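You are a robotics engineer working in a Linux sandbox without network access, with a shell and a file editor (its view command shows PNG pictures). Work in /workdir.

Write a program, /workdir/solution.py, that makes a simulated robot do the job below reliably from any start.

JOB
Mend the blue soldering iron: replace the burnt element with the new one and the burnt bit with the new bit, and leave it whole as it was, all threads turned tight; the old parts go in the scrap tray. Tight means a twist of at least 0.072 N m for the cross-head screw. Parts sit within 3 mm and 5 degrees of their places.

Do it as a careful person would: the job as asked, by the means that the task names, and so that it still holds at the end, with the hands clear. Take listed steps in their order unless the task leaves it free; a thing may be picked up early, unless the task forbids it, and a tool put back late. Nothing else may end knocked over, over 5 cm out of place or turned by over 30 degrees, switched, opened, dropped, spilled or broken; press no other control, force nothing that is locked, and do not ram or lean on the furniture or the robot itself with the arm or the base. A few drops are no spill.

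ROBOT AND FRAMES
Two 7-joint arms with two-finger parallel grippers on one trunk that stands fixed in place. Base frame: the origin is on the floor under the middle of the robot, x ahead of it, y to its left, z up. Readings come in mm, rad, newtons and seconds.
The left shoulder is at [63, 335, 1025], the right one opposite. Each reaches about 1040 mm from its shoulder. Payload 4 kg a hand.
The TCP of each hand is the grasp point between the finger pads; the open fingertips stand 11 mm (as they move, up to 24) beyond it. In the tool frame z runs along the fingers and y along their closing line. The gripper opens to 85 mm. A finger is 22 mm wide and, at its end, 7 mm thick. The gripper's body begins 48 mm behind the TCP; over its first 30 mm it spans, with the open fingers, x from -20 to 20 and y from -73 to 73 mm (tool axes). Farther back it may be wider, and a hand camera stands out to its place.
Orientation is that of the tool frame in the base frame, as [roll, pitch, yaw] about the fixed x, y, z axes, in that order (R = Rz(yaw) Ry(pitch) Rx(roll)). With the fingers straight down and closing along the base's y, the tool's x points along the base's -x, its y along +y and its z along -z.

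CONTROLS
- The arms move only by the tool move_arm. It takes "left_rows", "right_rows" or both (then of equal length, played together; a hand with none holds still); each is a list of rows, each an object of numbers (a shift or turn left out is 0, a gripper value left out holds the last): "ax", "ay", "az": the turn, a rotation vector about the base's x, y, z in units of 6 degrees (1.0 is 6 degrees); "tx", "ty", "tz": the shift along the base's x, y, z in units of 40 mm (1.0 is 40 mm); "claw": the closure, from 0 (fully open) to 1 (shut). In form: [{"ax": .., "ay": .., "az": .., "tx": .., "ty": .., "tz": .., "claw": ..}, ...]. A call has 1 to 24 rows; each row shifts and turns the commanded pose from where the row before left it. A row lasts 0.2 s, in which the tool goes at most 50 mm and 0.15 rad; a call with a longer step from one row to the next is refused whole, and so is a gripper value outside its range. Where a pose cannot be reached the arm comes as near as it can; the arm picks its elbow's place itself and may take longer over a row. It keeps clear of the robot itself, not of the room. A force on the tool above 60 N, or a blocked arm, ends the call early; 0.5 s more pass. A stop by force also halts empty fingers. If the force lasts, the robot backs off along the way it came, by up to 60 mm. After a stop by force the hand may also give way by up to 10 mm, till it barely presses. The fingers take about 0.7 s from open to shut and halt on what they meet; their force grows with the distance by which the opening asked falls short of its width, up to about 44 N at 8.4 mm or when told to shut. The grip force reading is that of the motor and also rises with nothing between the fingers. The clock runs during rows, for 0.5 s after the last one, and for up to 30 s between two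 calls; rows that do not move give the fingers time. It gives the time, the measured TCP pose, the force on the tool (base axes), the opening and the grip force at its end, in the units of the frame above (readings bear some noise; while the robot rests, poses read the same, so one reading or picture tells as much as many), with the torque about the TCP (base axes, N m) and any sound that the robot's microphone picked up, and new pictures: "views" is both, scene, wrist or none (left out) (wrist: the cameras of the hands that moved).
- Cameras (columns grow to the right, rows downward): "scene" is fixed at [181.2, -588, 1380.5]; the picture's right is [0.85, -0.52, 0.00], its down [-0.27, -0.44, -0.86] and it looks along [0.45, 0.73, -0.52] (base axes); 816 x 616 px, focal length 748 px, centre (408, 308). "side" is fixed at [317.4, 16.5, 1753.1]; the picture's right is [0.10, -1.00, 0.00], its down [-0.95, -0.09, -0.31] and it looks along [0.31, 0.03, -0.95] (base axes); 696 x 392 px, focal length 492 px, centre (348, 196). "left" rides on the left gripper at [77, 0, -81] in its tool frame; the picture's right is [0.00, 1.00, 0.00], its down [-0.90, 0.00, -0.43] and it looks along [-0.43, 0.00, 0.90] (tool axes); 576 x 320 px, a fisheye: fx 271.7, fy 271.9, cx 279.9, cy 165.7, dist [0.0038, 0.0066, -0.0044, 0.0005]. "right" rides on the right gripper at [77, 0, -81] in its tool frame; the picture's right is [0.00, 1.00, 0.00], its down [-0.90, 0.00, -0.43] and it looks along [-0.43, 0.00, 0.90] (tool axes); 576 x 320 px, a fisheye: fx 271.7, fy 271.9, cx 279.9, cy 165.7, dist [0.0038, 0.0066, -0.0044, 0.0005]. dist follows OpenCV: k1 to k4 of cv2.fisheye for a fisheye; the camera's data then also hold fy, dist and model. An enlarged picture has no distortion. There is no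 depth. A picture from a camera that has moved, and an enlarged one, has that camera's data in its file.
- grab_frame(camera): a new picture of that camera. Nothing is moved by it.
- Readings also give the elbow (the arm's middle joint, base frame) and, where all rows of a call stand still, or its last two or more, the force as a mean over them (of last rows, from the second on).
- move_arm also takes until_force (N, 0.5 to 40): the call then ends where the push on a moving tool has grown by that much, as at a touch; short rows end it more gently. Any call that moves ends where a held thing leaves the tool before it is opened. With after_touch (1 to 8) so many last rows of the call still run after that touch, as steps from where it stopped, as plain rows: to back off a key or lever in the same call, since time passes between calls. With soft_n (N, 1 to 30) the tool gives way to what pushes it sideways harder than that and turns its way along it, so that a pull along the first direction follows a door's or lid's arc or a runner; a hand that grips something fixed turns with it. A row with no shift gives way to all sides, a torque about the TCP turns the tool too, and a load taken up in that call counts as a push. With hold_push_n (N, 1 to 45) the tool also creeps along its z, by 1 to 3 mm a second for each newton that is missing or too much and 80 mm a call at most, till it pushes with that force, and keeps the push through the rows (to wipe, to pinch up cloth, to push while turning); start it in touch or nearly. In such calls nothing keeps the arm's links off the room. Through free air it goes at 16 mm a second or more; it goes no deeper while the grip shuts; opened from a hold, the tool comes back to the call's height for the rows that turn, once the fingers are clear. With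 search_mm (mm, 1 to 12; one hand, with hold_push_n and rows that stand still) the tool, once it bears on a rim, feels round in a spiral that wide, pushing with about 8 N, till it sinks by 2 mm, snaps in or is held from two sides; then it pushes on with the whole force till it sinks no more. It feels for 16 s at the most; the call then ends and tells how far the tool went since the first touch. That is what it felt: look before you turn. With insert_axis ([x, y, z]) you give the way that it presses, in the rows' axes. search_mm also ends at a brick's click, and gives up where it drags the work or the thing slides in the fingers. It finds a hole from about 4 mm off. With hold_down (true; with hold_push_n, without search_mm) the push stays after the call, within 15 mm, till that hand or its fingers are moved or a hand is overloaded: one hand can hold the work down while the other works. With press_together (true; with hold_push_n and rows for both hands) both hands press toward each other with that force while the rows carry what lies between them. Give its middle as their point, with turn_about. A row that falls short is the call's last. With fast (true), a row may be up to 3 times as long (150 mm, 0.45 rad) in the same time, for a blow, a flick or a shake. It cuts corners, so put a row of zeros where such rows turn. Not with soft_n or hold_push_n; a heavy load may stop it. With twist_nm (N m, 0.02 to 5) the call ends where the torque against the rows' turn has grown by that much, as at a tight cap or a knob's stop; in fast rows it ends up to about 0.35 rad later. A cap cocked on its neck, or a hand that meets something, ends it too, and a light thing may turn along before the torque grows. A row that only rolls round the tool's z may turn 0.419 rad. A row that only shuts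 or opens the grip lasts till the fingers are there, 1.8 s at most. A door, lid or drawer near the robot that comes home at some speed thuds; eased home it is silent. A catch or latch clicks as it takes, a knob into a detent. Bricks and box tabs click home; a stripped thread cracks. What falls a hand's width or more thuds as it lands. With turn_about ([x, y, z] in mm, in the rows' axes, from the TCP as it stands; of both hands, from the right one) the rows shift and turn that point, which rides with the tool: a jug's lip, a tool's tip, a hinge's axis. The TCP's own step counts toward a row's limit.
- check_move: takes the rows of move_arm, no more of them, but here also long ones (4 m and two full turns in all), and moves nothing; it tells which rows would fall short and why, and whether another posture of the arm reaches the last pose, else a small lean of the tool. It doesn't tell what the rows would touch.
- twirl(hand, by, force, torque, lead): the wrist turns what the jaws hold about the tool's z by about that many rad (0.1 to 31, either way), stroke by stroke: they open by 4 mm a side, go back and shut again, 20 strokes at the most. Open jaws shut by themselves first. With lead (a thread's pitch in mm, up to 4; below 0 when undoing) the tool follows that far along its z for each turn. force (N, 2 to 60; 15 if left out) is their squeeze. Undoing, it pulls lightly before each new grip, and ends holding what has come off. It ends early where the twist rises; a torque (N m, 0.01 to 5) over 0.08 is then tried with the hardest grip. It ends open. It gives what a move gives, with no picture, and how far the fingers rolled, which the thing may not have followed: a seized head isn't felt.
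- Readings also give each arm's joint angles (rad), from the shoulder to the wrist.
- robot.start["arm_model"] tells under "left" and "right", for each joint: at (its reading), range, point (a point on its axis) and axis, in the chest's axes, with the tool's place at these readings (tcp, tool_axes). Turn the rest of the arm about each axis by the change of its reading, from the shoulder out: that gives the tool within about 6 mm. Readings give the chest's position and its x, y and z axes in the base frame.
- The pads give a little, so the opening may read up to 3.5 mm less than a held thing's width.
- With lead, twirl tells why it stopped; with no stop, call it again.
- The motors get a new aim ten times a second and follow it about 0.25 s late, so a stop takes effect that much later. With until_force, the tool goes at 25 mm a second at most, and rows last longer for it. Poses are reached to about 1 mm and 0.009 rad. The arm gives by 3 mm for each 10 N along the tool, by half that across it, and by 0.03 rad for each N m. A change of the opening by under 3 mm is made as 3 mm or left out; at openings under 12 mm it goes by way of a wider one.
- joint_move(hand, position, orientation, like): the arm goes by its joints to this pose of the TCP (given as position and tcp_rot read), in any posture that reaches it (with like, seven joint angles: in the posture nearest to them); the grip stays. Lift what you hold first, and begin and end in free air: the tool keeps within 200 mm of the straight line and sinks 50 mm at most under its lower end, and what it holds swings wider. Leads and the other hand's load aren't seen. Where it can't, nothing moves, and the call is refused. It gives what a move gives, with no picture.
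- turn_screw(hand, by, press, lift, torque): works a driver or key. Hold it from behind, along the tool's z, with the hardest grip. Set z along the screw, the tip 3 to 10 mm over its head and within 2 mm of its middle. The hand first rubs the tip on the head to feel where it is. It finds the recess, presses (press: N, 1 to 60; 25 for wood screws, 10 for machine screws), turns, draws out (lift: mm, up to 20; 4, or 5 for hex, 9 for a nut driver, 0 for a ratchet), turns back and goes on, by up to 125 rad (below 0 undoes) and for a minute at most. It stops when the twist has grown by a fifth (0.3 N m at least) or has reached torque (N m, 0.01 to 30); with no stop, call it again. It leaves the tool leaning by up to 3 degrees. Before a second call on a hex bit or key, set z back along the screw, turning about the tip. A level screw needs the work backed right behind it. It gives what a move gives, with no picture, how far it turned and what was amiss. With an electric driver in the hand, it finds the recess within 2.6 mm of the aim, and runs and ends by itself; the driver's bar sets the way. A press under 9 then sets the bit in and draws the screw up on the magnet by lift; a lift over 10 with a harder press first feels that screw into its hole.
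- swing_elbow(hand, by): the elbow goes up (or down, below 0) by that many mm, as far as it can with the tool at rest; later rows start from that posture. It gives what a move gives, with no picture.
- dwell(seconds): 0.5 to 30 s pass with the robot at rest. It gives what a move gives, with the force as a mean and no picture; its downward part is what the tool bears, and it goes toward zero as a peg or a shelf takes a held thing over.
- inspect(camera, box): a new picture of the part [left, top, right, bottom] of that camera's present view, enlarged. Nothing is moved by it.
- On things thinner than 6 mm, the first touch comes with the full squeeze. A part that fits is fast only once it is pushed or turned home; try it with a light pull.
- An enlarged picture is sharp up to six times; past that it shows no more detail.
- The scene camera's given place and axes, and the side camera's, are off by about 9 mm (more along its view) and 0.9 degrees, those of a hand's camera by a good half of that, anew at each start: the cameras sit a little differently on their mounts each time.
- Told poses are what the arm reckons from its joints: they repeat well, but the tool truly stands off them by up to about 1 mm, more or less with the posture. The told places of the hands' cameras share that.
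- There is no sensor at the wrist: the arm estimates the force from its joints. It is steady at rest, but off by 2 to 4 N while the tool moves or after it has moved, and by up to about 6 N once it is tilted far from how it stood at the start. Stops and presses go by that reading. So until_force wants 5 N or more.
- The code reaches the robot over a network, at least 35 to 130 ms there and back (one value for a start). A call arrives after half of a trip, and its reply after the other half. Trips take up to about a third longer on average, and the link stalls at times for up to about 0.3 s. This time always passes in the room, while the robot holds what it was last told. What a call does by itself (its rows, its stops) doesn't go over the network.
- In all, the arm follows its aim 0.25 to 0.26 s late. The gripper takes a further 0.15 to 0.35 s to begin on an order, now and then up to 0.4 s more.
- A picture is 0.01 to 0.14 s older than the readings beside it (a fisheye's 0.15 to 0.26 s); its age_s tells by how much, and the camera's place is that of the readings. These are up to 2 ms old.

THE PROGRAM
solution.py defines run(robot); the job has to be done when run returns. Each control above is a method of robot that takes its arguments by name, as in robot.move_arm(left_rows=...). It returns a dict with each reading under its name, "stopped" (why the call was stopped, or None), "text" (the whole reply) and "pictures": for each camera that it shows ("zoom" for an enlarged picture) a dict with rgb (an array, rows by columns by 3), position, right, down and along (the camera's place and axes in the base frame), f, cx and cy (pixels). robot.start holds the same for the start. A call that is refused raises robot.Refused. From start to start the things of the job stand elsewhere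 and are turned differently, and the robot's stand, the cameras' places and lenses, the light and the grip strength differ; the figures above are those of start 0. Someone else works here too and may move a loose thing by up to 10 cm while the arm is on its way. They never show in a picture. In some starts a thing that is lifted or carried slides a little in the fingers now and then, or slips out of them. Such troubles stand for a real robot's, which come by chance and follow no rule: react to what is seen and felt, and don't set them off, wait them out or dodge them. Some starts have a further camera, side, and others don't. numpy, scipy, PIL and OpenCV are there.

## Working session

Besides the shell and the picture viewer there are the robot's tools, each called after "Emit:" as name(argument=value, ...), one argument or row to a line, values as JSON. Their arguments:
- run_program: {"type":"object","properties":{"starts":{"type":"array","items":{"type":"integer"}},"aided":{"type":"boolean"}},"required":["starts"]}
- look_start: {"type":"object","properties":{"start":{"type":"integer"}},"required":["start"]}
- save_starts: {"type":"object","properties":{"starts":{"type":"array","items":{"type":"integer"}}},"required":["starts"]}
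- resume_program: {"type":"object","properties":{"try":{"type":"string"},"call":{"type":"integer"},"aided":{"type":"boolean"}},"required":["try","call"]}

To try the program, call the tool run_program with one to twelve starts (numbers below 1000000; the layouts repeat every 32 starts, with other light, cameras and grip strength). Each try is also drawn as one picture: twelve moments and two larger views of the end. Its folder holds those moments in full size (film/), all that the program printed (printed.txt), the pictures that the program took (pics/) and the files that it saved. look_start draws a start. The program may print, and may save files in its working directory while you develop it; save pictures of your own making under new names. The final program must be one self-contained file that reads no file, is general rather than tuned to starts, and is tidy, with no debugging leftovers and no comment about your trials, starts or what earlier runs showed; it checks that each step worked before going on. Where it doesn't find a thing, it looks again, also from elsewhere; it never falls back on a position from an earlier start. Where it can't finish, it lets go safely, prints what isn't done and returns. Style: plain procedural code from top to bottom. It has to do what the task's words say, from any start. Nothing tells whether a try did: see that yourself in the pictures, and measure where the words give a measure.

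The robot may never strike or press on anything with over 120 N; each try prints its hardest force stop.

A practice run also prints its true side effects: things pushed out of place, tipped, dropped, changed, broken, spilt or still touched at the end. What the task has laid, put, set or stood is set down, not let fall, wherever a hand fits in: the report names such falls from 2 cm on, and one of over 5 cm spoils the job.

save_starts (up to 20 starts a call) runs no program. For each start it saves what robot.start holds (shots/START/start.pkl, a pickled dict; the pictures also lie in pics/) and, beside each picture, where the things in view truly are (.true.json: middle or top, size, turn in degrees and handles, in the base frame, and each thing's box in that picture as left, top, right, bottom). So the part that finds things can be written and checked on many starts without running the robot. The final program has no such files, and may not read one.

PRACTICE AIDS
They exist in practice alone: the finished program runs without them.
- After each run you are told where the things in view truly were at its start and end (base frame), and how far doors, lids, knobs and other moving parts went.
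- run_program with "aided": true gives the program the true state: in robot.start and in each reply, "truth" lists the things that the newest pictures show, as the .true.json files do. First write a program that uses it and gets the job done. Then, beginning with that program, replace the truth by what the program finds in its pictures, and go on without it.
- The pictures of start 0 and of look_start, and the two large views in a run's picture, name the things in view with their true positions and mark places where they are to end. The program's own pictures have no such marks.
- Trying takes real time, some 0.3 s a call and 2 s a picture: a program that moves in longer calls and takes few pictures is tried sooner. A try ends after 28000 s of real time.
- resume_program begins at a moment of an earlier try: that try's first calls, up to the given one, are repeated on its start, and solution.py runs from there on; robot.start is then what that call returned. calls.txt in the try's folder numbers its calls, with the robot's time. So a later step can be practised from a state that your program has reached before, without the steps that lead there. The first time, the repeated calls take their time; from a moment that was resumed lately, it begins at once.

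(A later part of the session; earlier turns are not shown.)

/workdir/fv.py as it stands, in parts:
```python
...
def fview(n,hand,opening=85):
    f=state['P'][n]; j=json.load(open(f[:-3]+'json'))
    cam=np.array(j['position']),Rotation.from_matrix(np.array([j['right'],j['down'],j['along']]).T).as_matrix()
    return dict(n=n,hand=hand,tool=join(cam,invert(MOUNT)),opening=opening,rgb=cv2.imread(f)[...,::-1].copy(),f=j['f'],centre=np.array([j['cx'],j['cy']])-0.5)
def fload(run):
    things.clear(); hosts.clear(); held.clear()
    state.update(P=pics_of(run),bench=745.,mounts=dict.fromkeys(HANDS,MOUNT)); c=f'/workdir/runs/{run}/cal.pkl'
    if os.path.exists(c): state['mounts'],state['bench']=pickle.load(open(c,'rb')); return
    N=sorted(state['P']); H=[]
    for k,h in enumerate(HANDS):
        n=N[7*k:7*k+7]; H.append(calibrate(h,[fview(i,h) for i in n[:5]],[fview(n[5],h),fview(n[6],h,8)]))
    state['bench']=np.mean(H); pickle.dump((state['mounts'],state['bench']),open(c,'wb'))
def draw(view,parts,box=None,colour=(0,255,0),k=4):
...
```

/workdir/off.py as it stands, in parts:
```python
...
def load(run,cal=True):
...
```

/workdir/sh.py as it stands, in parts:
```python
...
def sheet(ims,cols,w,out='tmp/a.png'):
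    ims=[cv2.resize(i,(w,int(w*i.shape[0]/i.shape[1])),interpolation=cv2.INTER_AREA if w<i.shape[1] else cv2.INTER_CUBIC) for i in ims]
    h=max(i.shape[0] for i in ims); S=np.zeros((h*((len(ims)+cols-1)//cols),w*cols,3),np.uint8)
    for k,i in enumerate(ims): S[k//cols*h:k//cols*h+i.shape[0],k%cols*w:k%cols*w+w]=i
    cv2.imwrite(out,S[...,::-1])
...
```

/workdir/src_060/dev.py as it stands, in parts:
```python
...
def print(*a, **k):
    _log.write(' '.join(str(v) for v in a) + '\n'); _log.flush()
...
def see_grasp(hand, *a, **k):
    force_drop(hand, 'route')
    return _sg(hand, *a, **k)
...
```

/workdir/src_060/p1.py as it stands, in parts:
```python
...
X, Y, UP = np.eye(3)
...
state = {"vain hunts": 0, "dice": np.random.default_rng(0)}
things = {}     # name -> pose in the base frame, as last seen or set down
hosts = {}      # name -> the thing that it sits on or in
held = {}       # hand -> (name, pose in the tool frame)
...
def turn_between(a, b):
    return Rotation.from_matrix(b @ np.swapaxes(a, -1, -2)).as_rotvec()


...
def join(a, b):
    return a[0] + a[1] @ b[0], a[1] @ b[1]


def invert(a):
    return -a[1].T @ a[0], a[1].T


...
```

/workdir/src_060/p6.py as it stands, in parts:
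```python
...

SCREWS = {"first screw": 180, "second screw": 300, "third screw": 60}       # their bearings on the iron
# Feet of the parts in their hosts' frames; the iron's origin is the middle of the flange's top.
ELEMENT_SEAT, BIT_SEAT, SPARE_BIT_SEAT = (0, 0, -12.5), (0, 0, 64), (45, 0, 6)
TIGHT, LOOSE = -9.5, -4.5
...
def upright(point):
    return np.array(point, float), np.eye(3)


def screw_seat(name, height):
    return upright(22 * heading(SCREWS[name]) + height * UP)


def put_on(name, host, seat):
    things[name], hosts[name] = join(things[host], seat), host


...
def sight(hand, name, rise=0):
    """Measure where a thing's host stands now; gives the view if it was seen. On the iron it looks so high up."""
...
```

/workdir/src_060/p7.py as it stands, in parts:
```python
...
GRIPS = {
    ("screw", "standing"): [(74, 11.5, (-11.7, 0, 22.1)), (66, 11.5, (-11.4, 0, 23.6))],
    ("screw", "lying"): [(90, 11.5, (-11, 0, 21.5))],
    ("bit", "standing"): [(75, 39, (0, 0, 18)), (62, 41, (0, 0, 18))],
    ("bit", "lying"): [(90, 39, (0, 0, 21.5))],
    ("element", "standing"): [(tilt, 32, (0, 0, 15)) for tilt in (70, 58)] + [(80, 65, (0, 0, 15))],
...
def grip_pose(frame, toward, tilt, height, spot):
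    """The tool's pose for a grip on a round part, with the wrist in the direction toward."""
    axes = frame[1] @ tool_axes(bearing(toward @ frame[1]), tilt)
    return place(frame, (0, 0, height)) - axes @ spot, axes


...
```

```bash
cd /workdir && cat exp_head.py exp2.py; cat t_e4.py; cat src/dev.py | head -120
```

```text
def setup(robot):
    state.update(robot=robot, now=robot.start, calls=0, tag='9')
    state['mounts'], state['bench'] = pickle.load(open('/workdir/runs/058_start1027/cal.pkl', 'rb'))
    state['arms'] = robot.start.get('arm_model')
    things['iron'] = upright((675, 70, 881)); put_on('new element', 'iron', upright(ELEMENT_SEAT)); put_on('third screw', 'iron', screw_seat('third screw', LOOSE))
    s = upright((0, 0, 0)); held['right'] = 'second screw', join(invert(grip_pose(s, X, *GRIPS['screw', 'standing'][1])), s)
    h = 'right'; say('start', h)
    sight(h, 'iron'); see_grasp(h); print(things['iron'][0], held[h][1][0], truth('screw', hf(h)[0]), hf(h)[0], hf(h)[1][:, 2])
    goal = join(things['iron'], screw_seat('second screw', LOOSE))
    axes = pose(h)[1]; above = goal[0] - axes @ held[h][1][0] + 23.5 * UP, axes
    move_to(h, shifted(above, -70 * unit(axes[:, 2] * (1, 1, 0)))); move_to(h, above, until_force=10)
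    return h, goal
def peek(h, tag):
    keep = held[h]; see_grasp(h); print(tag, 'grasp', held[h][1][0] - keep[1][0], np.degrees(turn_between(keep[1][1], held[h][1][1])), 'w', width(h), reading(h, 'gripper_force'), truth('screw', hf(h)[0]), 'est foot', join(pose(h), keep[1])[0]); held[h] = keep
def land(hand, goal, ahead, aside, step, force=6, depth=4.5):
    foot, axes = held[hand][1][0], pose(hand)[1]
    B = np.array([unit(axes[:, 2] * (1, 1, 0)), axes[:, 1], UP])
    mouth = goal[0] + np.array([ahead, aside, depth]) @ B
    for height in (8, 5):
        shift_by(hand, mouth + height * UP - place(pose(hand), foot))
    settle(hand, foot, mouth + 2.5 * UP, 0.6, 3)
    a = B @ (place(pose(hand), foot) - goal[0]); f0 = reading(hand, 'wrist_force')
    shift_by(hand, -(depth + 6) * UP, step=step, until_force=force)
    b = B @ (place(pose(hand), foot) - goal[0])
    print('LAND', ahead, aside, step, force, 'from', a, 'to', b, 'dF', B @ (reading(hand, 'wrist_force') - f0), truth('screw', goal[0]))
    peek(hand, 'down')
    shift_by(hand, (depth - b[2] + 10) * UP, step=4)
    peek(hand, 'up')
def run(robot):
    import traceback
    try:
        h, goal = setup(robot); peek(h, 'above')
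        for a in PLAN: land(h, goal, *a)
    except Exception: print(traceback.format_exc()[-1500:])
    dump()

def run(robot):
    import traceback
    state.update(robot=robot, now=robot.start, calls=0, tag='9')
    state['mounts'], state['bench'] = pickle.load(open('/workdir/runs/058_start1027/cal.pkl', 'rb'))
    state['arms'] = robot.start.get('arm_model') or pickle.load(open('/workdir/runs/053_start1010/cp1.pkl', 'rb'))[0]['arms']
    things['iron'] = upright((675, 70, 881)); put_on('new element', 'iron', upright(ELEMENT_SEAT)); put_on('third screw', 'iron', screw_seat('third screw', LOOSE))
    things['leaflet'] = upright((900, 70, 740)); state['lifted'] = pose('right')[0]
    s = upright((0, 0, 0)); held['right'] = 'second screw', join(invert(grip_pose(s, X, *GRIPS['screw', 'standing'][1])), s)
    try:
        deliver('right', 'iron', [screw_seat('second screw', LOOSE)], 4.5)
        print(confirm('right', 'second screw'))
        for n in ('second screw', 'second screw', 'third screw'): put_in(n)
    except Exception: print(traceback.format_exc()[-1500:])
    dump()
exec(open('/workdir/fv.py').read())
from sh import sheet
def rate_thread(view, positions, axes):
    """How clearly a view shows the stripes of a thread, for many poses of a lying screw."""
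    points = positions[:, None] + [(-2, y, z) for y in (-1.2, 0, 1.2) for z in np.arange(1.5, 8.5, 0.7)] @ np.swapaxes(axes, 1, 2)
    pixels = project(view, points)
    ridges = unit(project(view, points + axes[:, None, :, 1]) - pixels)
    return -(sample(edge_map(view, 1), pixels) * doubled(ridges)).sum(2).mean(1)


def search_flange(views):
    spots = [radius * heading(side) + 4.5 * UP for radius in range(12, 31) for side in range(0, 360, 2)]
    axes = np.tile([about(UP, yaw) @ about(Y, 90) for yaw in range(0, 360, 10)], (len(spots), 1, 1))
    positions = np.repeat(place(things["iron"], spots), 36, 0) - 9.5 * axes[:, :, 2]
    free = gaps(positions[:, None] + np.array([[2], [14]]) * axes[:, None, :, 2], np.array([0, 2]), ["iron"]).min(1) > 0
    positions, axes = positions[free], axes[free]
    outl = rate_poses(views, [("screw", upright((0, 0, 0)))], positions, axes, 0.6, 1.5)/len(views)/50
    thr=np.mean([rate_thread(v,positions,axes) for v in views],0)
    k=(outl+thr).argmax(); print('outl %.2f thr %.2f   max outl %.2f thr %.2f'%(outl[k],thr[k],outl.max(),thr.max()))
    return (positions[k],axes[k]),thr[k]
ims=[]
fload('058_start1027')
for n,h,S in ((724,'right',1),(726,'right',1),(728,'right',1),(700,'right',1),(684,'left',1),(670,'left',0),(642,'right',0)):
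    things.clear();hosts.clear()
    things['iron']=upright((675,70,881)); put_on('new element','iron',upright(ELEMENT_SEAT))
    if S: put_on('third screw','iron',screw_seat('third screw',LOOSE))
    v=fview(n,h,17)
    f,q=refine([v],parts_of(group('iron')),(2,2,2,0,0,0.7)); move_group(group('iron'),f)
    t=time.time(); s,q=search_flange([v]); print(n,f[0],place(s,9.5*UP)-f[0],s[1][:,2],q,time.time()-t)
    ims.append(draw(v,[('screw',s)],box=(f[0],220),k=2))
sheet(ims,4,450)


# ================= development only
import pickle
np.set_printoptions(precision=2, suppress=True, linewidth=200)
TRUE = {}
PEEK = False
LOG = []
MOVES = []
_call = call
def call(name, **args):
    if time.time() > state.get('until', 1e18): state['until'] = 1e18; raise TimeUp()
    r = _call(name, **args)
    state['calls'] = state.get('calls', 0) + 1
    seen = {}
    for t in r.get('truth') or []:
        seen.setdefault(t['name'], []).append(t)
    TRUE.update(seen)
    if 'left_position' in r and name != 'inspect': MOVES.append((state['calls'], name, r['time_s'], {k: r[k] for k in r if k.startswith(('left_', 'right_'))}))
    if r.get('stopped'): print('   STOP', state['calls'], name, r['stopped'].replace('the force on the tool changed by as much as was asked','TOUCH').split('; the commanded')[0][:130])
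    extra = [l for l in r['text'].split('\n') if not l.startswith(('left_', 'right_', 'chest', 'time_s', 'stopped', 'truth', 'left joints', 'right joints', 'stops so far')) and l.strip()]
    if extra and name not in ('inspect', 'grab_frame'): print('   TEXT', name, [e[:200] for e in extra])
    return r
_snap = snap
def snap(hand, box):
    before = state['now']['time_s']
    v = _snap(hand, box)
    if state['now']['time_s'] == before and not state.get('warned'): print('INSPECT HAS NO READINGS'); state['warned'] = 1
    v['n'] = state['calls']; v['tag'] = state.get('tag'); v['true'] = {k: list(t) for k, t in TRUE.items()}
    v['things'] = dict(things); v['hosts'] = dict(hosts); v['held'] = dict(held)
    LOG.append(dict(v, rgb=cv2.imencode('.jpg', v['rgb'], [cv2.IMWRITE_JPEG_QUALITY, 97, cv2.IMWRITE_JPEG_SAMPLING_FACTOR, cv2.IMWRITE_JPEG_SAMPLING_FACTOR_444])[1]))
    return v
def say(tag, h):
    print(tag, 'c', state['calls'], 't', state['now']['time_s'], h, pose(h)[0], 'F', reading(h, 'wrist_force'), 'M', reading(h, 'moment'), 'w', width(h), 'q', reading(h, 'joint angles'))
def dump():
    keys = ('hand', 'tool', 'opening', 'f', 'centre', 'rgb', 'n', 'tag', 'true', 'things', 'held', 'posture', 'box', 'hosts')
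    pickle.dump(dict(views=[{k: v[k] for k in keys} for v in LOG], true=TRUE, moves=MOVES, hosts=hosts, stations=[v['n'] for v in stations], searches=SEARCHES, revisits=REVISITS, state={k: v for k, v in state.items() if k not in ('robot', 'now', 'first views')},
                     now={k: v for k, v in state['now'].items() if k != 'pictures'}, things=things, held=held), open('D.pkl', 'wb'))
_log = open('log.txt', 'w')
def print(*a, **k):
    _log.write(' '.join(str(v) for v in a) + '\n'); _log.flush()
def nearest(name, xy):
    return min(TRUE[name], key=lambda t: np.hypot(*(np.array(t['centre'][:2]) - xy[:2])))
def _fmt(x):
    if isinstance(x, tuple) and len(x) == 2 and isinstance(x[1], np.ndarray) and x[1].shape == (3, 3):
        return '<%s z%s>' % (np.round(x[0], 1), np.round(x[1][:, 2], 3))
    if isinstance(x, np.ndarray) and x.ndim == 2: return ''
    if isinstance(x, dict): return 'view%s' % x.get('n') if 'rgb' in x else str(x)
    if isinstance(x, (list, tuple)): return '(' + ','.join(_fmt(v) for v in x[:4]) + (',..)' if len(x) > 4 else ')')
    if isinstance(x, (float, np.floating)): return '%.2f' % x
    return str(x)
_depth = [0]
def trace(name, after=None, args=True, pre=False):
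    f = globals()[name]
    def g(*a, **k):
        if pre: print(' ' * _depth[0] + '>' + name, _fmt(a) if args else '', 'c', state.get('calls'), 't', state['now']['time_s'])
        _depth[0] += 1
        try: r = f(*a, **k)
        finally: _depth[0] -= 1
        if not pre or r is not None or after: print(' ' * _depth[0] + name, _fmt(a) if args and not pre else '', '->', _fmt(r), after(r, *a, **k) if after else '')
        return r
    globals()[name] = g
FITS = []
_refine = refine
def refine(views, parts, spread):
    r = _refine(views, parts, spread)
    if not state.get('searching') and parts[0][0] != 'pad':
        FITS.append(([v['n'] for v in views], [v['tool'] for v in views], parts, tuple(spread), r, dict(things), {h: (n, join(pose(h), g)) for h, (n, g) in held.items()}))
        print(' ' * _depth[0] + 'fit#%d' % (len(FITS) - 1), 'v', [v['n'] for v in views], [k for k, _ in parts[:2]], 'q %.2f' % r[1], 'd', (r[0][0] - parts[0][1][0]) @ parts[0][1][1], np.degrees(turn_between(parts[0][1][1], r[0][1])) @ parts[0][1][1])
    return r
_search = search
def search(*a):
    state['searching'] = True
    r = _search(*a)
    state['searching'] = False
    clue = a[4]['n'] if len(a) > 4 and a[4] else None
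    SEARCHES.append(([v['n'] for v in a[0]], a[1], a[2], a[3], clue, r, dict(things), dict(hosts), state.get('tag')))
    print(' ' * _depth[0] + 'search#%d' % (len(SEARCHES) - 1), a[1][0][0], [v['n'] for v in a[0]][:3], np.round(a[2]), np.round(a[3]), clue, _fmt(r))
    return r
SEARCHES, REVISITS = [], []
_changes = changes
def changes(before, view):
    r = _changes(before, view); REVISITS.append((before['n'], view['n']))
    print(' ' * _depth[0] + 'revisit', before['n'], view['n'], int(r.sum()))
    return r
class TimeUp(Exception): pass
_rate = rate_routes
_begin = begin_route
def begin_route(hand, routes, opening, skip=(), extra=0, near=None, limit=12):
    c, p = _rate(hand, routes, opening, skip, near); b = int(np.argmin(c + extra))
    if c[b] > 2.5: print(' ' * _depth[0] + 'route', hand, b, 'cost %.1f' % c[b], routes[b][0][0], p[b])
    globals()['rate_routes'] = lambda *a: (c, p)
    try: return _begin(hand, routes, opening, skip, extra, None, limit)
    finally: globals()['rate_routes'] = _rate
TN = {'old bit': 'burnt bit', 'old element': 'burnt element', 'driver': 'cross screwdriver'}
def truth(name, p):
    n = 'cross-head screw' if 'screw' in name else TN.get(name, name)
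    if n not in TRUE: return ''
    t = nearest(n, p); return 'TRUE %s %s tilt %s yaw %s' % (t['centre'], t.get('foot_top_z'), t.get('tilt'), t.get('yaw'))
def hf(h): return join(pose(h), held[h][1]) if h in held else None
for n in ('take', 'lay_in_the_open', 'set_in_the_open', 'deliver', 'pass_driver', 'drive', 'hunt'): trace(n, pre=True, args=n != 'deliver')
trace('choose_grip', args=False)
trace('grip_and_lift', args=False, after=lambda r, h, *a: 'w %s F %s' % (width(h), reading(h, 'wrist_force')))
trace('lower_into', args=False, after=lambda r, h, g, d: 'foot-goal %s F %s %s' % (hf(h)[0] - g[0], reading(h, 'wrist_force'), truth(held[h][0], g[0])))
trace('stroke', args=False, after=lambda r, n, *a, **k: 't %s %s' % (state['now']['time_s'], truth(n, things[n][0])))
_spin = spin_driver
def spin_driver(axis, degrees, rise=0, **how):
    if rise: print('  pressed', 'tip-head', (place(pose('left'), driver_tip()) - place(things[state['screw']], (0, 0, 19))), 'F', reading('left', 'wrist_force'), 'M', reading('left', 'moment'), how, 'undone %.2f' % undone[state['screw']])
    r = _spin(axis, degrees, rise, **how)
    if rise and PEEK:
        look('right', place(things[state['screw']], (0, 0, 20)), 20); print('  PEEK', state['calls'], truth(state['screw'], things[state['screw']][0]), truth('driver', things[state['screw']][0]))
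    if rise: print('  spun', 'tip-head', (place(pose('left'), driver_tip()) - place(things[state['screw']], (0, 0, 19))), 'F', reading('left', 'wrist_force'), 'M', reading('left', 'moment'))
    return r
_drive = drive
def drive(name, way):
    state['screw'] = name
    return _drive(name, way)
_js = joint_step
def joint_step(hand, angles):
    r = _js(hand, angles)
```

```bash
cd /workdir && ls runs/059_start1027 runs/060_start1027; grep -v "fit#" runs/059_start1027/log.txt | cut -c1-260 | head -60; echo ------; grep -v "fit#" runs/060_start1027/log.txt | cut -c1-220 | head -80
```

```text
runs/059_start1027:
D.pkl
F.pkl
calls.txt
film
film.png
log.txt
pics
printed.txt
solution.py

runs/060_start1027:
D.pkl
F.pkl
calls.txt
film
film.png
log.txt
pics
printed.txt
solution.py
start c 0 t 1452.3 right [694.  -39.2 941.9] F [-1.3 -2.9  0. ] M [ 0.12  0.08 -0.39] w 9.0 q [-0.2   1.29 -0.77  0.74 -0.42  1.34  1.76]
INSPECT HAS NO READINGS
[675.06  71.89 879.49] [-22.07  -0.07  28.53] TRUE [691.0, -22.0, 920.0] [911.0, 930.0] tilt 0 yaw -178.0 [690.99 -22.51 910.07] [ 0. -0.  1.]
above grasp [-0.   -0.05  0.2 ] [0.   0.23 0.  ] w 9.0 29.1 TRUE [686.0, 53.0, 909.0] [899.0, 918.0] tilt 0 yaw -178.0 est foot [685.83  53.2  898.67]
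   STOP 11 move_arm stopped in row 5 (right hand): TOUCH
LAND 0 0 2 6 from [-0.1  -0.03  7.31] to [-0.13  0.    7.21] dF [-0.44 -0.38 -0.8 ] TRUE [686.0, 53.0, 892.0] [882.0, 902.0] tilt 1 yaw -177.0
down grasp [-0.04 -0.04  0.12] [0.   0.04 0.  ] w 9.0 28.7 TRUE [686.0, 53.0, 892.0] [882.0, 902.0] tilt 1 yaw -177.0 est foot [686.14  52.74 882.2 ]
up grasp [-0.2  -0.02 -0.03] [ 0.   -0.05  0.  ] w 9.0 28.7 TRUE [685.0, 53.0, 899.0] [890.0, 909.0] tilt 0 yaw -177.0 est foot [685.52  52.39 889.39]
   STOP 20 move_arm stopped in row 5 (right hand): TOUCH
LAND 1.3 0 2 6 from [ 1.3  -0.77  7.11] to [1.12 0.39 7.34] dF [-0.26  1.99 -0.3 ] TRUE [686.0, 55.0, 892.0] [883.0, 902.0] tilt 1 yaw -178.0
down grasp [ 0.02 -0.06  0.2 ] [0.01 0.22 0.01] w 9.0 29.0 TRUE [686.0, 55.0, 892.0] [883.0, 902.0] tilt 1 yaw -178.0 est foot [686.31  54.04 882.34]
up grasp [ 0.03 -0.05  0.24] [0.   0.33 0.01] w 9.0 29.0 TRUE [686.0, 55.0, 899.0] [889.0, 908.0] tilt 0 yaw -178.0 est foot [686.02  54.84 888.65]
   STOP 27 move_arm stopped in row 4 (right hand): TOUCH
LAND -1.3 0 2 6 from [-1.45  0.04  7.06] to [-1.94 -0.46  2.02] dF [ 0.72  0.54 -4.8 ] TRUE [686.0, 51.0, 887.0] [877.0, 896.0] tilt 0 yaw -175.0
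down grasp [-0.26 -0.04 -0.04] [0.   0.16 0.  ] w 9.0 28.5 TRUE [687.0, 51.0, 891.0] [881.0, 900.0] tilt 0 yaw -175.0 est foot [686.01  50.88 877.02]
up grasp [0. 0. 0.] [0. 0. 0.] w 9.0 28.6 TRUE [686.0, 51.0, 901.0] [891.0, 911.0] tilt 0 yaw -175.0 est foot [685.85  51.25 891.05]
   STOP 36 move_arm stopped in row 4 (right hand): TOUCH
LAND -1.3 1.3 2 6 from [-1.05  1.78  6.96] to [-1.24  1.71  6.96] dF [-0.26 -0.25  0.3 ] TRUE [688.0, 52.0, 892.0] [882.0, 902.0] tilt 0 yaw -175.0
down grasp [-0.25 -0.03 -0.07] [0.   0.08 0.  ] w 9.0 29.1 TRUE [688.0, 52.0, 892.0] [882.0, 902.0] tilt 0 yaw -175.0 est foot [688.02  51.94 881.95]
up grasp [-0.26 -0.03 -0.03] [0.   0.17 0.  ] w 9.0 28.9 TRUE [688.0, 52.0, 899.0] [890.0, 909.0] tilt 0 yaw -175.0 est foot [687.98  52.06 889.35]
   STOP 44 move_arm stopped in row 6 (right hand): TOUCH
LAND -1.3 -1.3 2 6 from [-1.11 -1.28  7.16] to [-1.53 -0.26  1.93] dF [ 0.17  1.35 -0.1 ] TRUE [686.0, 51.0, 887.0] [877.0, 896.0] tilt 0 yaw -173.0
down grasp [-0.4  -0.02 -0.18] [0.  0.1 0. ] w 9.0 28.3 TRUE [686.0, 51.0, 887.0] [877.0, 896.0] tilt 0 yaw -173.0 est foot [686.12  51.31 876.92]
up grasp [-1.1   0.09 -0.98] [-0.01 -0.35 -0.01] w 9.0 29.2 TRUE [685.0, 52.0, 899.0] [890.0, 909.0] tilt 0 yaw -174.0 est foot [684.62  52.26 889.4 ]
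------
>deliver  c 0 t 1452.3
INSPECT HAS NO READINGS
 confirm (right,iron,0) -> True 
   STOP 9 move_arm stopped in row 6 (right hand): TOUCH
 lower_into  -> True foot-goal [ 0.24 -0.87  0.21] F [-0.8 -3.1  5.1] TRUE [686.0, 51.0, 887.0] [877.0, 896.0] tilt 0 yaw -172.0
confirm (right,second screw) -> True 
True
>take (second screw,(<[685.9  52.8 875.1] z[-0.  0.  1.]>)) c 13 t 1466.7
 choose_grip  -> (2.69,right,(74,11.50,(-11.70,0,22.10)),[-0.19  1.43 -0.82  0.6  -0.46  1.45  1.82]) 
 confirm (right,second screw,0) -> True 
 grip_and_lift  -> True w 9.0 F [-3.2 -2.4  1.2]
take  -> right 
>deliver  c 23 t 1478.9
 confirm (right,iron,0) -> True 
 lower_into  -> True foot-goal [-0.74  0.88 -2.46] F [-4.6  0.3  3.2] TRUE [686.0, 51.0, 887.0] [877.0, 896.0] tilt 0 yaw -158.0
confirm (right,second screw,0) -> True 
>take (second screw,(<[685.5  52.9 875.8] z[-0.  0.  1.]>)) c 39 t 1503.2
 choose_grip  -> (2.98,right,(74,11.50,(-11.70,0,22.10)),[-0.03  1.33 -0.08  0.62 -1.16  1.64  1.99]) 
 confirm (right,second screw,0) -> True 
 grip_and_lift  -> True w 9.0 F [-2.  -3.6  0.5]
take  -> right 
>deliver  c 50 t 1518.3
 confirm (right,iron,0) -> True 
   STOP 60 move_arm stopped in row 4 (right hand): TOUCH
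 lower_into  -> True foot-goal [-0.53  0.64 -2.77] F [-3.3 -1.3  2.9] TRUE [686.0, 51.0, 887.0] [877.0, 896.0] tilt 0 yaw -156.0
confirm (right,second screw,0) -> True 
>take (third screw,(<[685.2  91.4 875.3] z[-0.  0.  1.]>)) c 66 t 1541.6
 choose_grip  -> (3.11,left,(74,11.50,(-11.70,0,22.10)),[-0.28  1.42 -0.4   0.45 -0.8   1.79  1.92]) 
 confirm (left,third screw,0) -> True 
 grip_and_lift  -> True w 9.0 F [1.2 0.3 1.8]
take  -> left 
>deliver  c 75 t 1556.5
 confirm (left,iron,0) -> True 
 lower_into  -> True foot-goal [-0.51 -0.26 -0.8 ] F [-2.  -0.8  8. ] TRUE [686.0, 89.0, 887.0] [877.0, 896.0] tilt 0 yaw -155.0
confirm (left,third screw,0) -> True 
```

```bash
cd /workdir && cat fv.py pv.py sh.py; sed -n 120,200p src/dev.py; cat t_e9.py | head -50
```

```text
# views of a final-version run, with the cameras calibrated as the program did
import os; os.environ['OMP_NUM_THREADS']=os.environ['OPENBLAS_NUM_THREADS']='1'
import sys,glob,json,pickle
SRC=os.environ.get('SRC','src')
for p in sorted(glob.glob(f'/workdir/{SRC}/p[1-9].py')): exec(compile(open(p).read(),p,'exec'))
np.set_printoptions(precision=2,suppress=True,linewidth=170)
def pics_of(run):
    F=sorted(glob.glob(f'/workdir/runs/{run}/pics/*zoom.png'),key=lambda f:int(os.path.basename(f).split('_')[0]))
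    C=[int(l.split()[0]) for l in open(f'/workdir/runs/{run}/calls.txt') if 'inspect' in l]
    return dict(zip(C,F))
def fview(n,hand,opening=85):
    f=state['P'][n]; j=json.load(open(f[:-3]+'json'))
    cam=np.array(j['position']),Rotation.from_matrix(np.array([j['right'],j['down'],j['along']]).T).as_matrix()
    return dict(n=n,hand=hand,tool=join(cam,invert(MOUNT)),opening=opening,rgb=cv2.imread(f)[...,::-1].copy(),f=j['f'],centre=np.array([j['cx'],j['cy']])-0.5)
def fload(run):
    things.clear(); hosts.clear(); held.clear()
    state.update(P=pics_of(run),bench=745.,mounts=dict.fromkeys(HANDS,MOUNT)); c=f'/workdir/runs/{run}/cal.pkl'
    if os.path.exists(c): state['mounts'],state['bench']=pickle.load(open(c,'rb')); return
    N=sorted(state['P']); H=[]
    for k,h in enumerate(HANDS):
        n=N[7*k:7*k+7]; H.append(calibrate(h,[fview(i,h) for i in n[:5]],[fview(n[5],h),fview(n[6],h,8)]))
    state['bench']=np.mean(H); pickle.dump((state['mounts'],state['bench']),open(c,'wb'))
def draw(view,parts,box=None,colour=(0,255,0),k=4):
    im=cv2.resize(view['rgb'],None,fx=k,fy=k,interpolation=cv2.INTER_CUBIC)
    for kind,f in parts:
        _,px,nm=outline(view,kind,f[0][None],f[1][None],1.5)
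        for p,n in zip(px[0],nm[0]):
            if n.any(): cv2.circle(im,tuple(((p+0.5)*k-0.5).round().astype(int).tolist()),1,colour,-1)
    if box is not None:
        c=((project(view,box[0])+0.5)*k).astype(int); r=box[1]*k; im=np.pad(im,((r,r),(r,r),(0,0)))[c[1]:c[1]+2*r,c[0]:c[0]+2*r]
    return im
# pv.py cols width RUN from to : the program's own pictures between two calls
import sys,glob,os,json,cv2
from sh import sheet
cols,w,run=int(sys.argv[1]),int(sys.argv[2]),sys.argv[3]
F=sorted(glob.glob(f'/workdir/runs/{run}/pics/*zoom.png'),key=lambda f:int(os.path.basename(f).split('_')[0]))
C=[int(l.split()[0]) for l in open(f'/workdir/runs/{run}/calls.txt') if 'inspect' in l]; print(len(F),len(C))
P=dict(zip(C,F))
a=sys.argv[4:]
ns=[int(x) for x in a[0].split(',')] if ',' in a[0] or len(a)==1 else [n for n in sorted(P) if int(a[0])<=n<=int(a[1])]
ims=[]
for n in ns:
    j=json.load(open(P[n][:-3]+'json')); print(n,j['position'],j['along'],j['f'])
    ims.append(cv2.putText(cv2.imread(P[n])[...,::-1].copy(),str(n),(5,30),0,1,(0,255,0),2))
sheet(ims,cols,w)
import pickle,sys,cv2,numpy as np
def sheet(ims,cols,w,out='tmp/a.png'):
    ims=[cv2.resize(i,(w,int(w*i.shape[0]/i.shape[1])),interpolation=cv2.INTER_AREA if w<i.shape[1] else cv2.INTER_CUBIC) for i in ims]
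    h=max(i.shape[0] for i in ims); S=np.zeros((h*((len(ims)+cols-1)//cols),w*cols,3),np.uint8)
    for k,i in enumerate(ims): S[k//cols*h:k//cols*h+i.shape[0],k%cols*w:k%cols*w+w]=i
    cv2.imwrite(out,S[...,::-1])
if __name__=='__main__':
    V=pickle.load(open(sys.argv[1]+'/D.pkl','rb'))['views']
    V=eval('V'+sys.argv[4]) if len(sys.argv)>4 else V; [v.update(rgb=cv2.imdecode(v['rgb'],1)) for v in V if v['rgb'].ndim<3]
    sheet([cv2.putText(v['rgb'].copy(),'%s %s'%(v['n'],v['tag']),(5,25),0,.8,(0,255,0),2) for v in V],int(sys.argv[2]),int(sys.argv[3]))
    r = _js(hand, angles)
    if not r: print('  JOINT STEP FAILED', hand, reading(hand, 'joint angles'), angles)
    if r and hand in held and np.linalg.norm(pose(hand)[0] - state['lifted']) > 50: force_drop(hand, 'way')
    return r
trace('take_stations', args=False, after=lambda r, *a: 'lean %.1f' % np.degrees(np.arccos(-r[2, 2])))
trace('confirm')
trace('watch', args=False, after=lambda r, *a: 'tip %s grip %s' % (driver_tip(), place(held['left'][1], (0, 0, 43))))
DROPS = {}
def force_drop(hand, when):
    if state['tag'] == 'survey': return
    key = (int(state['tag']), when)
    plan = DROPS.get(str([round(v) for v in state['robot'].start['left_position']]), [])
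    if hand in held and key in plan:
        plan.remove(key)
        print('FORCED DROP', key, held[hand][0], hf(hand)[0])
        set_fingers(hand, 50); call('dwell', seconds=1)
        if (key[0], 'fake') in plan:
            name = held.pop(hand)[0]; put_on(name, 'iron', screw_seat(name, LOOSE)); park(hand); raise Fake()
        check_grip(hand, 'left the tool')
class Fake(Exception): pass
_gl = grip_and_lift
def grip_and_lift(hand, *a):
    r = _gl(hand, *a)
    state['lifted'] = pose(hand)[0]
    if r: force_drop(hand, 'lift')
    return r
_sg = see_grasp
def see_grasp(hand, *a, **k):
    force_drop(hand, 'route')
    return _sg(hand, *a, **k)
_hunt = hunt
def hunt(name, *p):
    try: _hunt(name, *p)
    finally: print('HUNTED', name, _fmt(things.get(name)), [(t['centre'], t['tilt'], t['yaw']) for t in TRUE.get('cross-head screw' if 'screw' in name else TN.get(name, name), [])])
_dump = dump
def dump():
    _dump(); pickle.dump(FITS, open('F.pkl', 'wb'))
def traced(step):
    def g(*a):
        import traceback
        try: return step(*a)
        except Exception:
            print(traceback.format_exc()[-900:]); dump(); raise
    return g
def run(robot):
    import traceback, copy
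    t0 = time.time()
    state.update(robot=robot, now=robot.start, bench=745.0, mounts=dict.fromkeys(HANDS, MOUNT), calls=0)
    first = 0; lost = []
    if RESUME:
        first = RESUME[1]; s, a, b, c = pickle.load(open('/workdir/runs/%s/cp%d.pkl' % RESUME, 'rb'))
        state.update(s); things.update(a); hosts.update(b); held.update(c)
    else: state['arms'] = robot.start['arm_model']
    try:
        for k, (title, step, args) in enumerate(steps()):
            if k < first or k in SKIP: continue
            if k > LAST: break
            pickle.dump(({k: v for k, v in state.items() if k not in ('robot', 'now', 'first views')}, things, hosts, held), open('cp%d.pkl' % k, 'wb'))
            print('=== step', k, title, 'call', state['calls'], 't', state['now']['time_s'], 'real', int(time.time() - t0))
            state['tag'] = 'survey' if k == 0 else str(k)
            drill = str([round(v) for v in robot.start['left_position']]) in DROPS
            if drill:
                if k == 11 and any('screw' in str(n) for n in lost) or args and args[0] in lost: continue
                if time.time() - t0 > 5000: break
                state['until'] = time.time() + (2000 if k in (2, 11) else 900)
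                try: ok = attempt(title, traced(step), args)
                except Fake: ok = True
                except TimeUp: ok = False; print('TIME UP'); clear_hands()
                state['until'] = 1e18; dump()
                if not ok:
                    print('GAVE UP'); lost.append(args and args[0])
                    if k in (0, 2, 7) or k in (3, 4, 5, 6) and hosts.get(args[0]) == 'iron': break
            elif not attempt(title, traced(step), args): print('GAVE UP'); break
        print('=== END call', state['calls'], 't', state['now']['time_s'], 'real', int(time.time() - t0))
        pickle.dump(({k: v for k, v in state.items() if k not in ('robot', 'now', 'first views')}, things, hosts, held), open('cpend.pkl', 'wb'))
    except Exception:
        print(traceback.format_exc()[-1500:])
    dump()
exec(open('/workdir/fv.py').read())
R=[r for r in pickle.load(open('tmp/ins2.pkl','rb')) if r['kind']=='screw']
D=pickle.load(open(f'runs/059_start1027/D.pkl','rb'))
R.append(dict(run='059',step=9,hand='right',v=D['views'][0],g=D['views'][1],mounts=D['state']['mounts'],bench=740,end=np.array([-1.75,-0.35,2.0]),lows=[1,1]))
def pose(h): return state['tool']
_fit=fit
def fit(v,p,*a):
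    r=_fit(v,p,*a); state['q']=p[0][0],round(float(r[1]),2); return r
E=[];Q=[]
for r in R:
    v=r['v']; v['rgb']=cv2.imdecode(v['rgb'],1) if v['rgb'].ndim<3 else v['rgb']; h=r['hand']
    state.update(mounts=r['mounts'],bench=r['bench'],tool=v['tool']); things.clear(); things.update({k:f for k,f in v['things'].items() if kind_of(k) in SHAPES}); held.clear(); held.update(v['held'])
    hosts.clear(); hosts.update(v.get('hosts') or {n:'iron' for n in things if n!='iron' and on_iron(things[n])})
    name=held[h][0]; A=v['tool'][1]; B=np.array([unit(A[:,2]*(1,1,0)),A[:,1],UP]); seat=screw_seat(name,LOOSE)
    I=r['g']['things']['iron']; true=join(upright((round((I[0][0]-25)/50)*50+25,round((I[0][1]-20)/50)*50+20,881.7)),seat)[0]
    old=join(I,seat)[0]; look=lambda *a:v; assert sight(h,'iron'); new=join(things['iron'],seat)[0]
    E.append(np.r_[r['end']-B@(new-old),B@(true-new)]); Q.append(state['q'][1])
E=np.array(E); miss=np.array([len(r['lows'])>0 for r in R]); print(Q); print(E.mean(0),E.std(0),np.sqrt((E[miss,:2]**2).mean(0)),E[-1],E[:,2].max())
```

```bash
cd /workdir && cat > t_f1.py <<'EOF'
exec(open('/workdir/fv.py').read())
from sh import sheet
fload('061_start1032')
def pose(h): return state['tool']
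ims=[]
print([n for n in sorted(state['P']) if 640<n<750])
for n in [n for n in sorted(state['P']) if 640<n<750]:
    j=json.load(open(state['P'][n][:-3]+'json')); print(n,j['position'],j['along'],round(j['f']))
EOF
time python t_f1.py; time python t_e9.py; sed -n 655,714p runs/061_start1032/calls.txt | awk '{printf "%s %.1f %s | ", $1, $2-p, $4; p=$2}'
```

```text
[649, 666, 667, 678, 684, 693, 694, 706, 715, 724, 725, 743, 745, 747]
649 [513.4, -4.3, 892.4] [0.742, -0.0766, -0.666] 351
666 [681.4, 244.5, 1020.2] [-0.0315, -0.7509, -0.6597] 1349
667 [681.3, 244.6, 1020.1] [-0.0314, -0.7509, -0.6597] 1172
678 [689.0, 216.0, 1016.9] [-0.0211, -0.7454, -0.6664] 1197
684 [638.2, -186.3, 893.1] [0.2295, 0.713, -0.6626] 365
693 [672.4, -105.0, 1022.5] [0.0105, 0.753, -0.658] 1386
694 [672.4, -105.0, 1022.4] [0.0106, 0.753, -0.658] 1241
706 [684.2, -76.3, 1018.9] [0.0068, 0.7535, -0.6575] 1224
715 [554.0, -6.6, 910.0] [0.6161, -0.2016, -0.7615] 351
724 [520.9, 73.4, 1044.1] [0.6479, -0.0138, -0.7616] 1328
725 [520.9, 73.3, 1044.2] [0.6481, -0.0141, -0.7614] 1190
743 [525.0, 68.6, 1017.3] [0.7449, -0.0014, -0.6672] 1214
745 [510.7, 68.4, 1051.8] [0.7448, -0.0017, -0.6672] 1445
747 [496.0, 68.6, 1085.5] [0.7447, -0.0017, -0.6674] 1643
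[0.73, 0.83, 0.66, 0.79, 0.81, 0.72, 0.89, 0.78, 0.71, 0.75, 0.76, 0.75, 0.73, 0.76, 0.8, 0.7, 0.71, 0.88, 0.8, 0.65, 0.17, 0.4, 0.7, 0.67, 0.7, 0.69, 0.86, 0.64, 0.68, 0.59, 0.71, 0.69, 0.58, 0.79, 0.72, 0.77, 0.89, 0.8, 0.7, 0.77, 0.73, 0.84, 0.74, 0.78, 0.68, 0.84]
[ 0.25  0.13 -0.58  0.01  0.23 -0.72] [0.74 0.34 0.68 0.61 0.5  0.7 ] [0.77 0.54] [-0.19 -0.31  0.38 -0.3  -0.41  0.59] 1.372312282569169
655 1381.0 move_arm | 656 2.9 joint_move | 657 2.5 joint_move | 658 2.4 joint_move | 659 2.2 joint_move | 660 2.3 joint_move | 661 2.0 joint_move | 662 2.3 joint_move | 663 2.7 joint_move | 664 2.7 joint_move | 665 2.3 joint_move | 666 0.5 inspect | 667 0.7 inspect | 668 1.1 move_arm | 669 3.4 move_arm | 670 0.9 move_arm | 671 0.8 move_arm | 672 0.9 move_arm | 673 0.8 move_arm | 674 1.8 move_arm | 675 1.7 move_arm | 676 0.8 move_arm | 677 1.4 move_arm | 678 0.4 inspect | 679 2.8 joint_move | 680 2.4 joint_move | 681 3.6 move_arm | 682 2.9 joint_move | 683 2.5 joint_move | 684 0.4 inspect | 685 2.5 move_arm | 686 1.8 move_arm | 687 0.9 move_arm | 688 0.8 move_arm | 689 0.8 move_arm | 690 1.5 move_arm | 691 1.8 move_arm | 692 2.3 joint_move | 693 0.4 inspect | 694 0.8 inspect | 695 1.0 move_arm | 696 3.4 move_arm | 697 0.9 move_arm | 698 0.8 move_arm | 699 0.8 move_arm | 700 0.9 move_arm | 701 0.8 move_arm | 702 1.8 move_arm | 703 1.2 move_arm | 704 0.9 move_arm | 705 1.4 move_arm | 706 0.5 inspect | 707 2.7 joint_move | 708 2.5 joint_move | 709 3.3 move_arm | 710 2.9 joint_move | 711 3.9 joint_move | 712 2.8 joint_move | 713 2.8 joint_move | 714 1.0 joint_move | 
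real	0m8.562s
user	0m7.371s
sys	0m1.280s

real	0m18.339s
user	0m16.295s
sys	0m1.459s
```

```bash
cd /workdir && cat > t_f1.py <<'EOF'
exec(open('/workdir/fv.py').read())
from sh import sheet
fload('061_start1032')
def pose(h): return state['tool']
_fit=fit
def fit(v,p,*a):
    r=_fit(v,p,*a); print('   fit',p[0][0],r[0][0],round(float(r[1]),2)); return r
ims=[]
for n,h,name,g in ((666,'left','third screw',0),(693,'right','second screw',0),(724,'right','first screw',1)):
    things.clear();hosts.clear();held.clear()
    things['iron']=upright((675,70,881.7)); put_on('new element','iron',upright(ELEMENT_SEAT))
    for o in reversed(SCREWS):
        if o==name: break
        put_on(o,'iron',screw_seat(o,LOOSE))
    s=upright((0,0,0)); held[h]=name,join(invert(grip_pose(s,X,*GRIPS['screw','standing'][g])),s)
    v=fview(n,h,9); state['tool']=v['tool']; look=lambda *a:v
    sight(h,'iron'); print(n,things['iron'][0])
    w=fview(n+1,h,9); look=lambda *a:w; g0=held[h][1]; print(see_grasp(h), (held[h][1][0]-g0[0])@v['tool'][1].T, np.degrees(turn_between(g0[1],held[h][1][1])))
    ims.append(draw(v,[('holes',things['iron'])],box=(things['iron'][0],200),k=2))
    f=join(v['tool'],held[h][1]); ims.append(draw(w,[('screw',f)],box=(f[0]+9*UP,150),k=3))
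sheet(ims,2,600)
EOF
time python t_f1.py
```

```text
   fit iron [674.31  69.83 882.11] 0.76
   fit holes [674.2   69.64 882.37] 0.81
666 [674.2   69.64 882.37]
   fit pivot [678.09 172.57 919.3 ] 0.59
   fit pivot [678.   176.98 916.43] 0.28
True [ 0.01  0.2  -0.33] [0.   0.17 0.01]
   fit iron [674.77  70.29 882.19] 0.77
   fit holes [674.72  70.2  882.6 ] 0.67
693 [674.72  70.2  882.6 ]
   fit pivot [673.33 -32.94 921.64] 0.65
   fit pivot [672.88 -28.4  925.04] 0.3
True [ 0.04 -0.38 -0.45] [-0.    0.12 -0.01]
   fit iron [670.7   67.14 880.3 ] 0.65
   fit holes [668.35  67.27 882.83] 0.73
724 [668.35  67.27 882.83]
   fit pivot [577.78  72.18 934.1 ] 0.14
   fit pivot [579.59  72.16 935.24] 0.2
False [0. 0. 0.] [0. 0. 0.]
real	0m2.561s
user	0m2.316s
sys	0m0.168s
```

View /workdir/tmp/a.png

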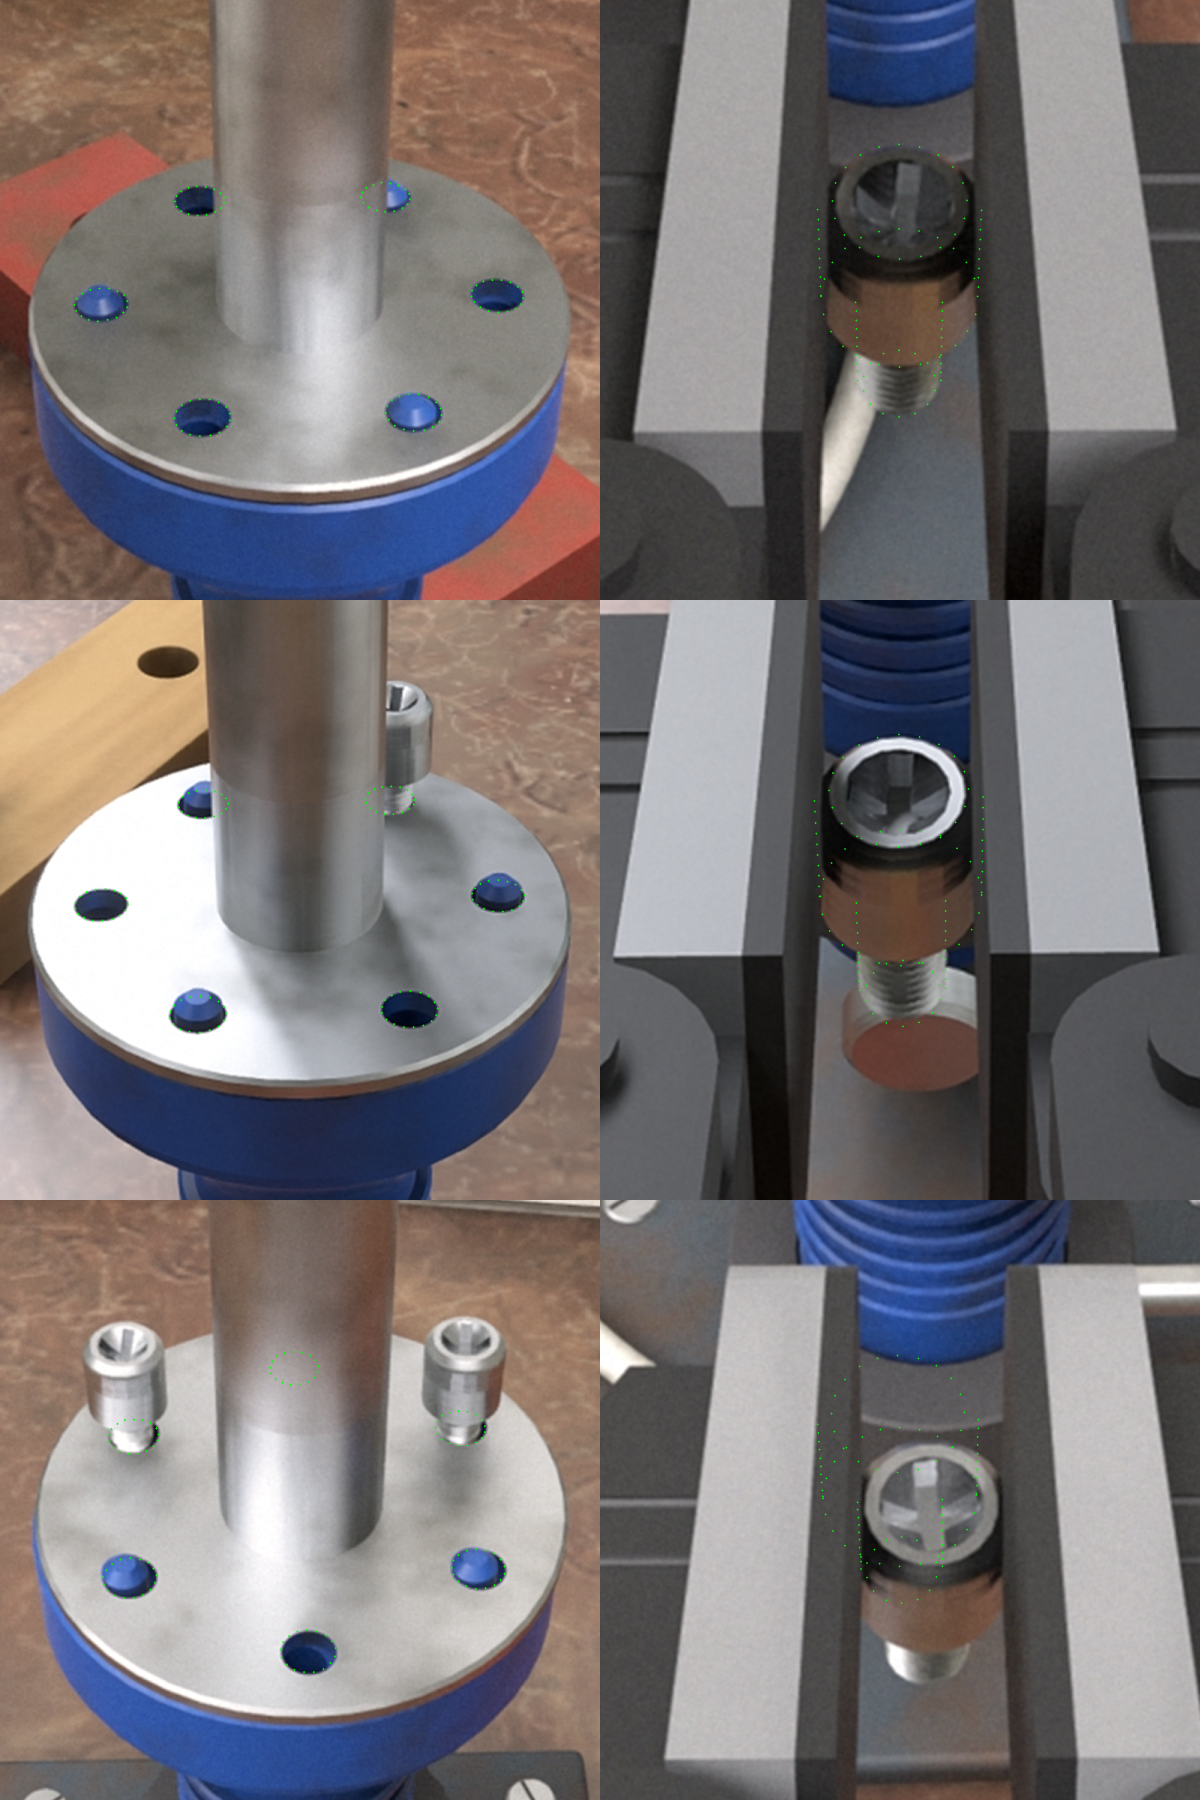

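```bash
cd /workdir && sed -i "s/(724,'right'/(724,'left'/; s/for n,h,name,g in ((666,'left','third screw',0),(693,'right','second screw',0),/for n,h,name,g in (/; s/'first screw',1)):/'first screw',1),):/" t_f1.py && python t_f1.py
```

```text
   fit iron [674.81  69.05 880.17] 0.68
   fit holes [673.75  69.02 881.55] 0.75
724 [673.75  69.02 881.55]
   fit pivot [578.38  72.22 934.38] 0.64
   fit pivot [582.18  72.21 935.84] 0.35
True [0.58 0.04 0.26] [0.01 0.07 0.01]
```

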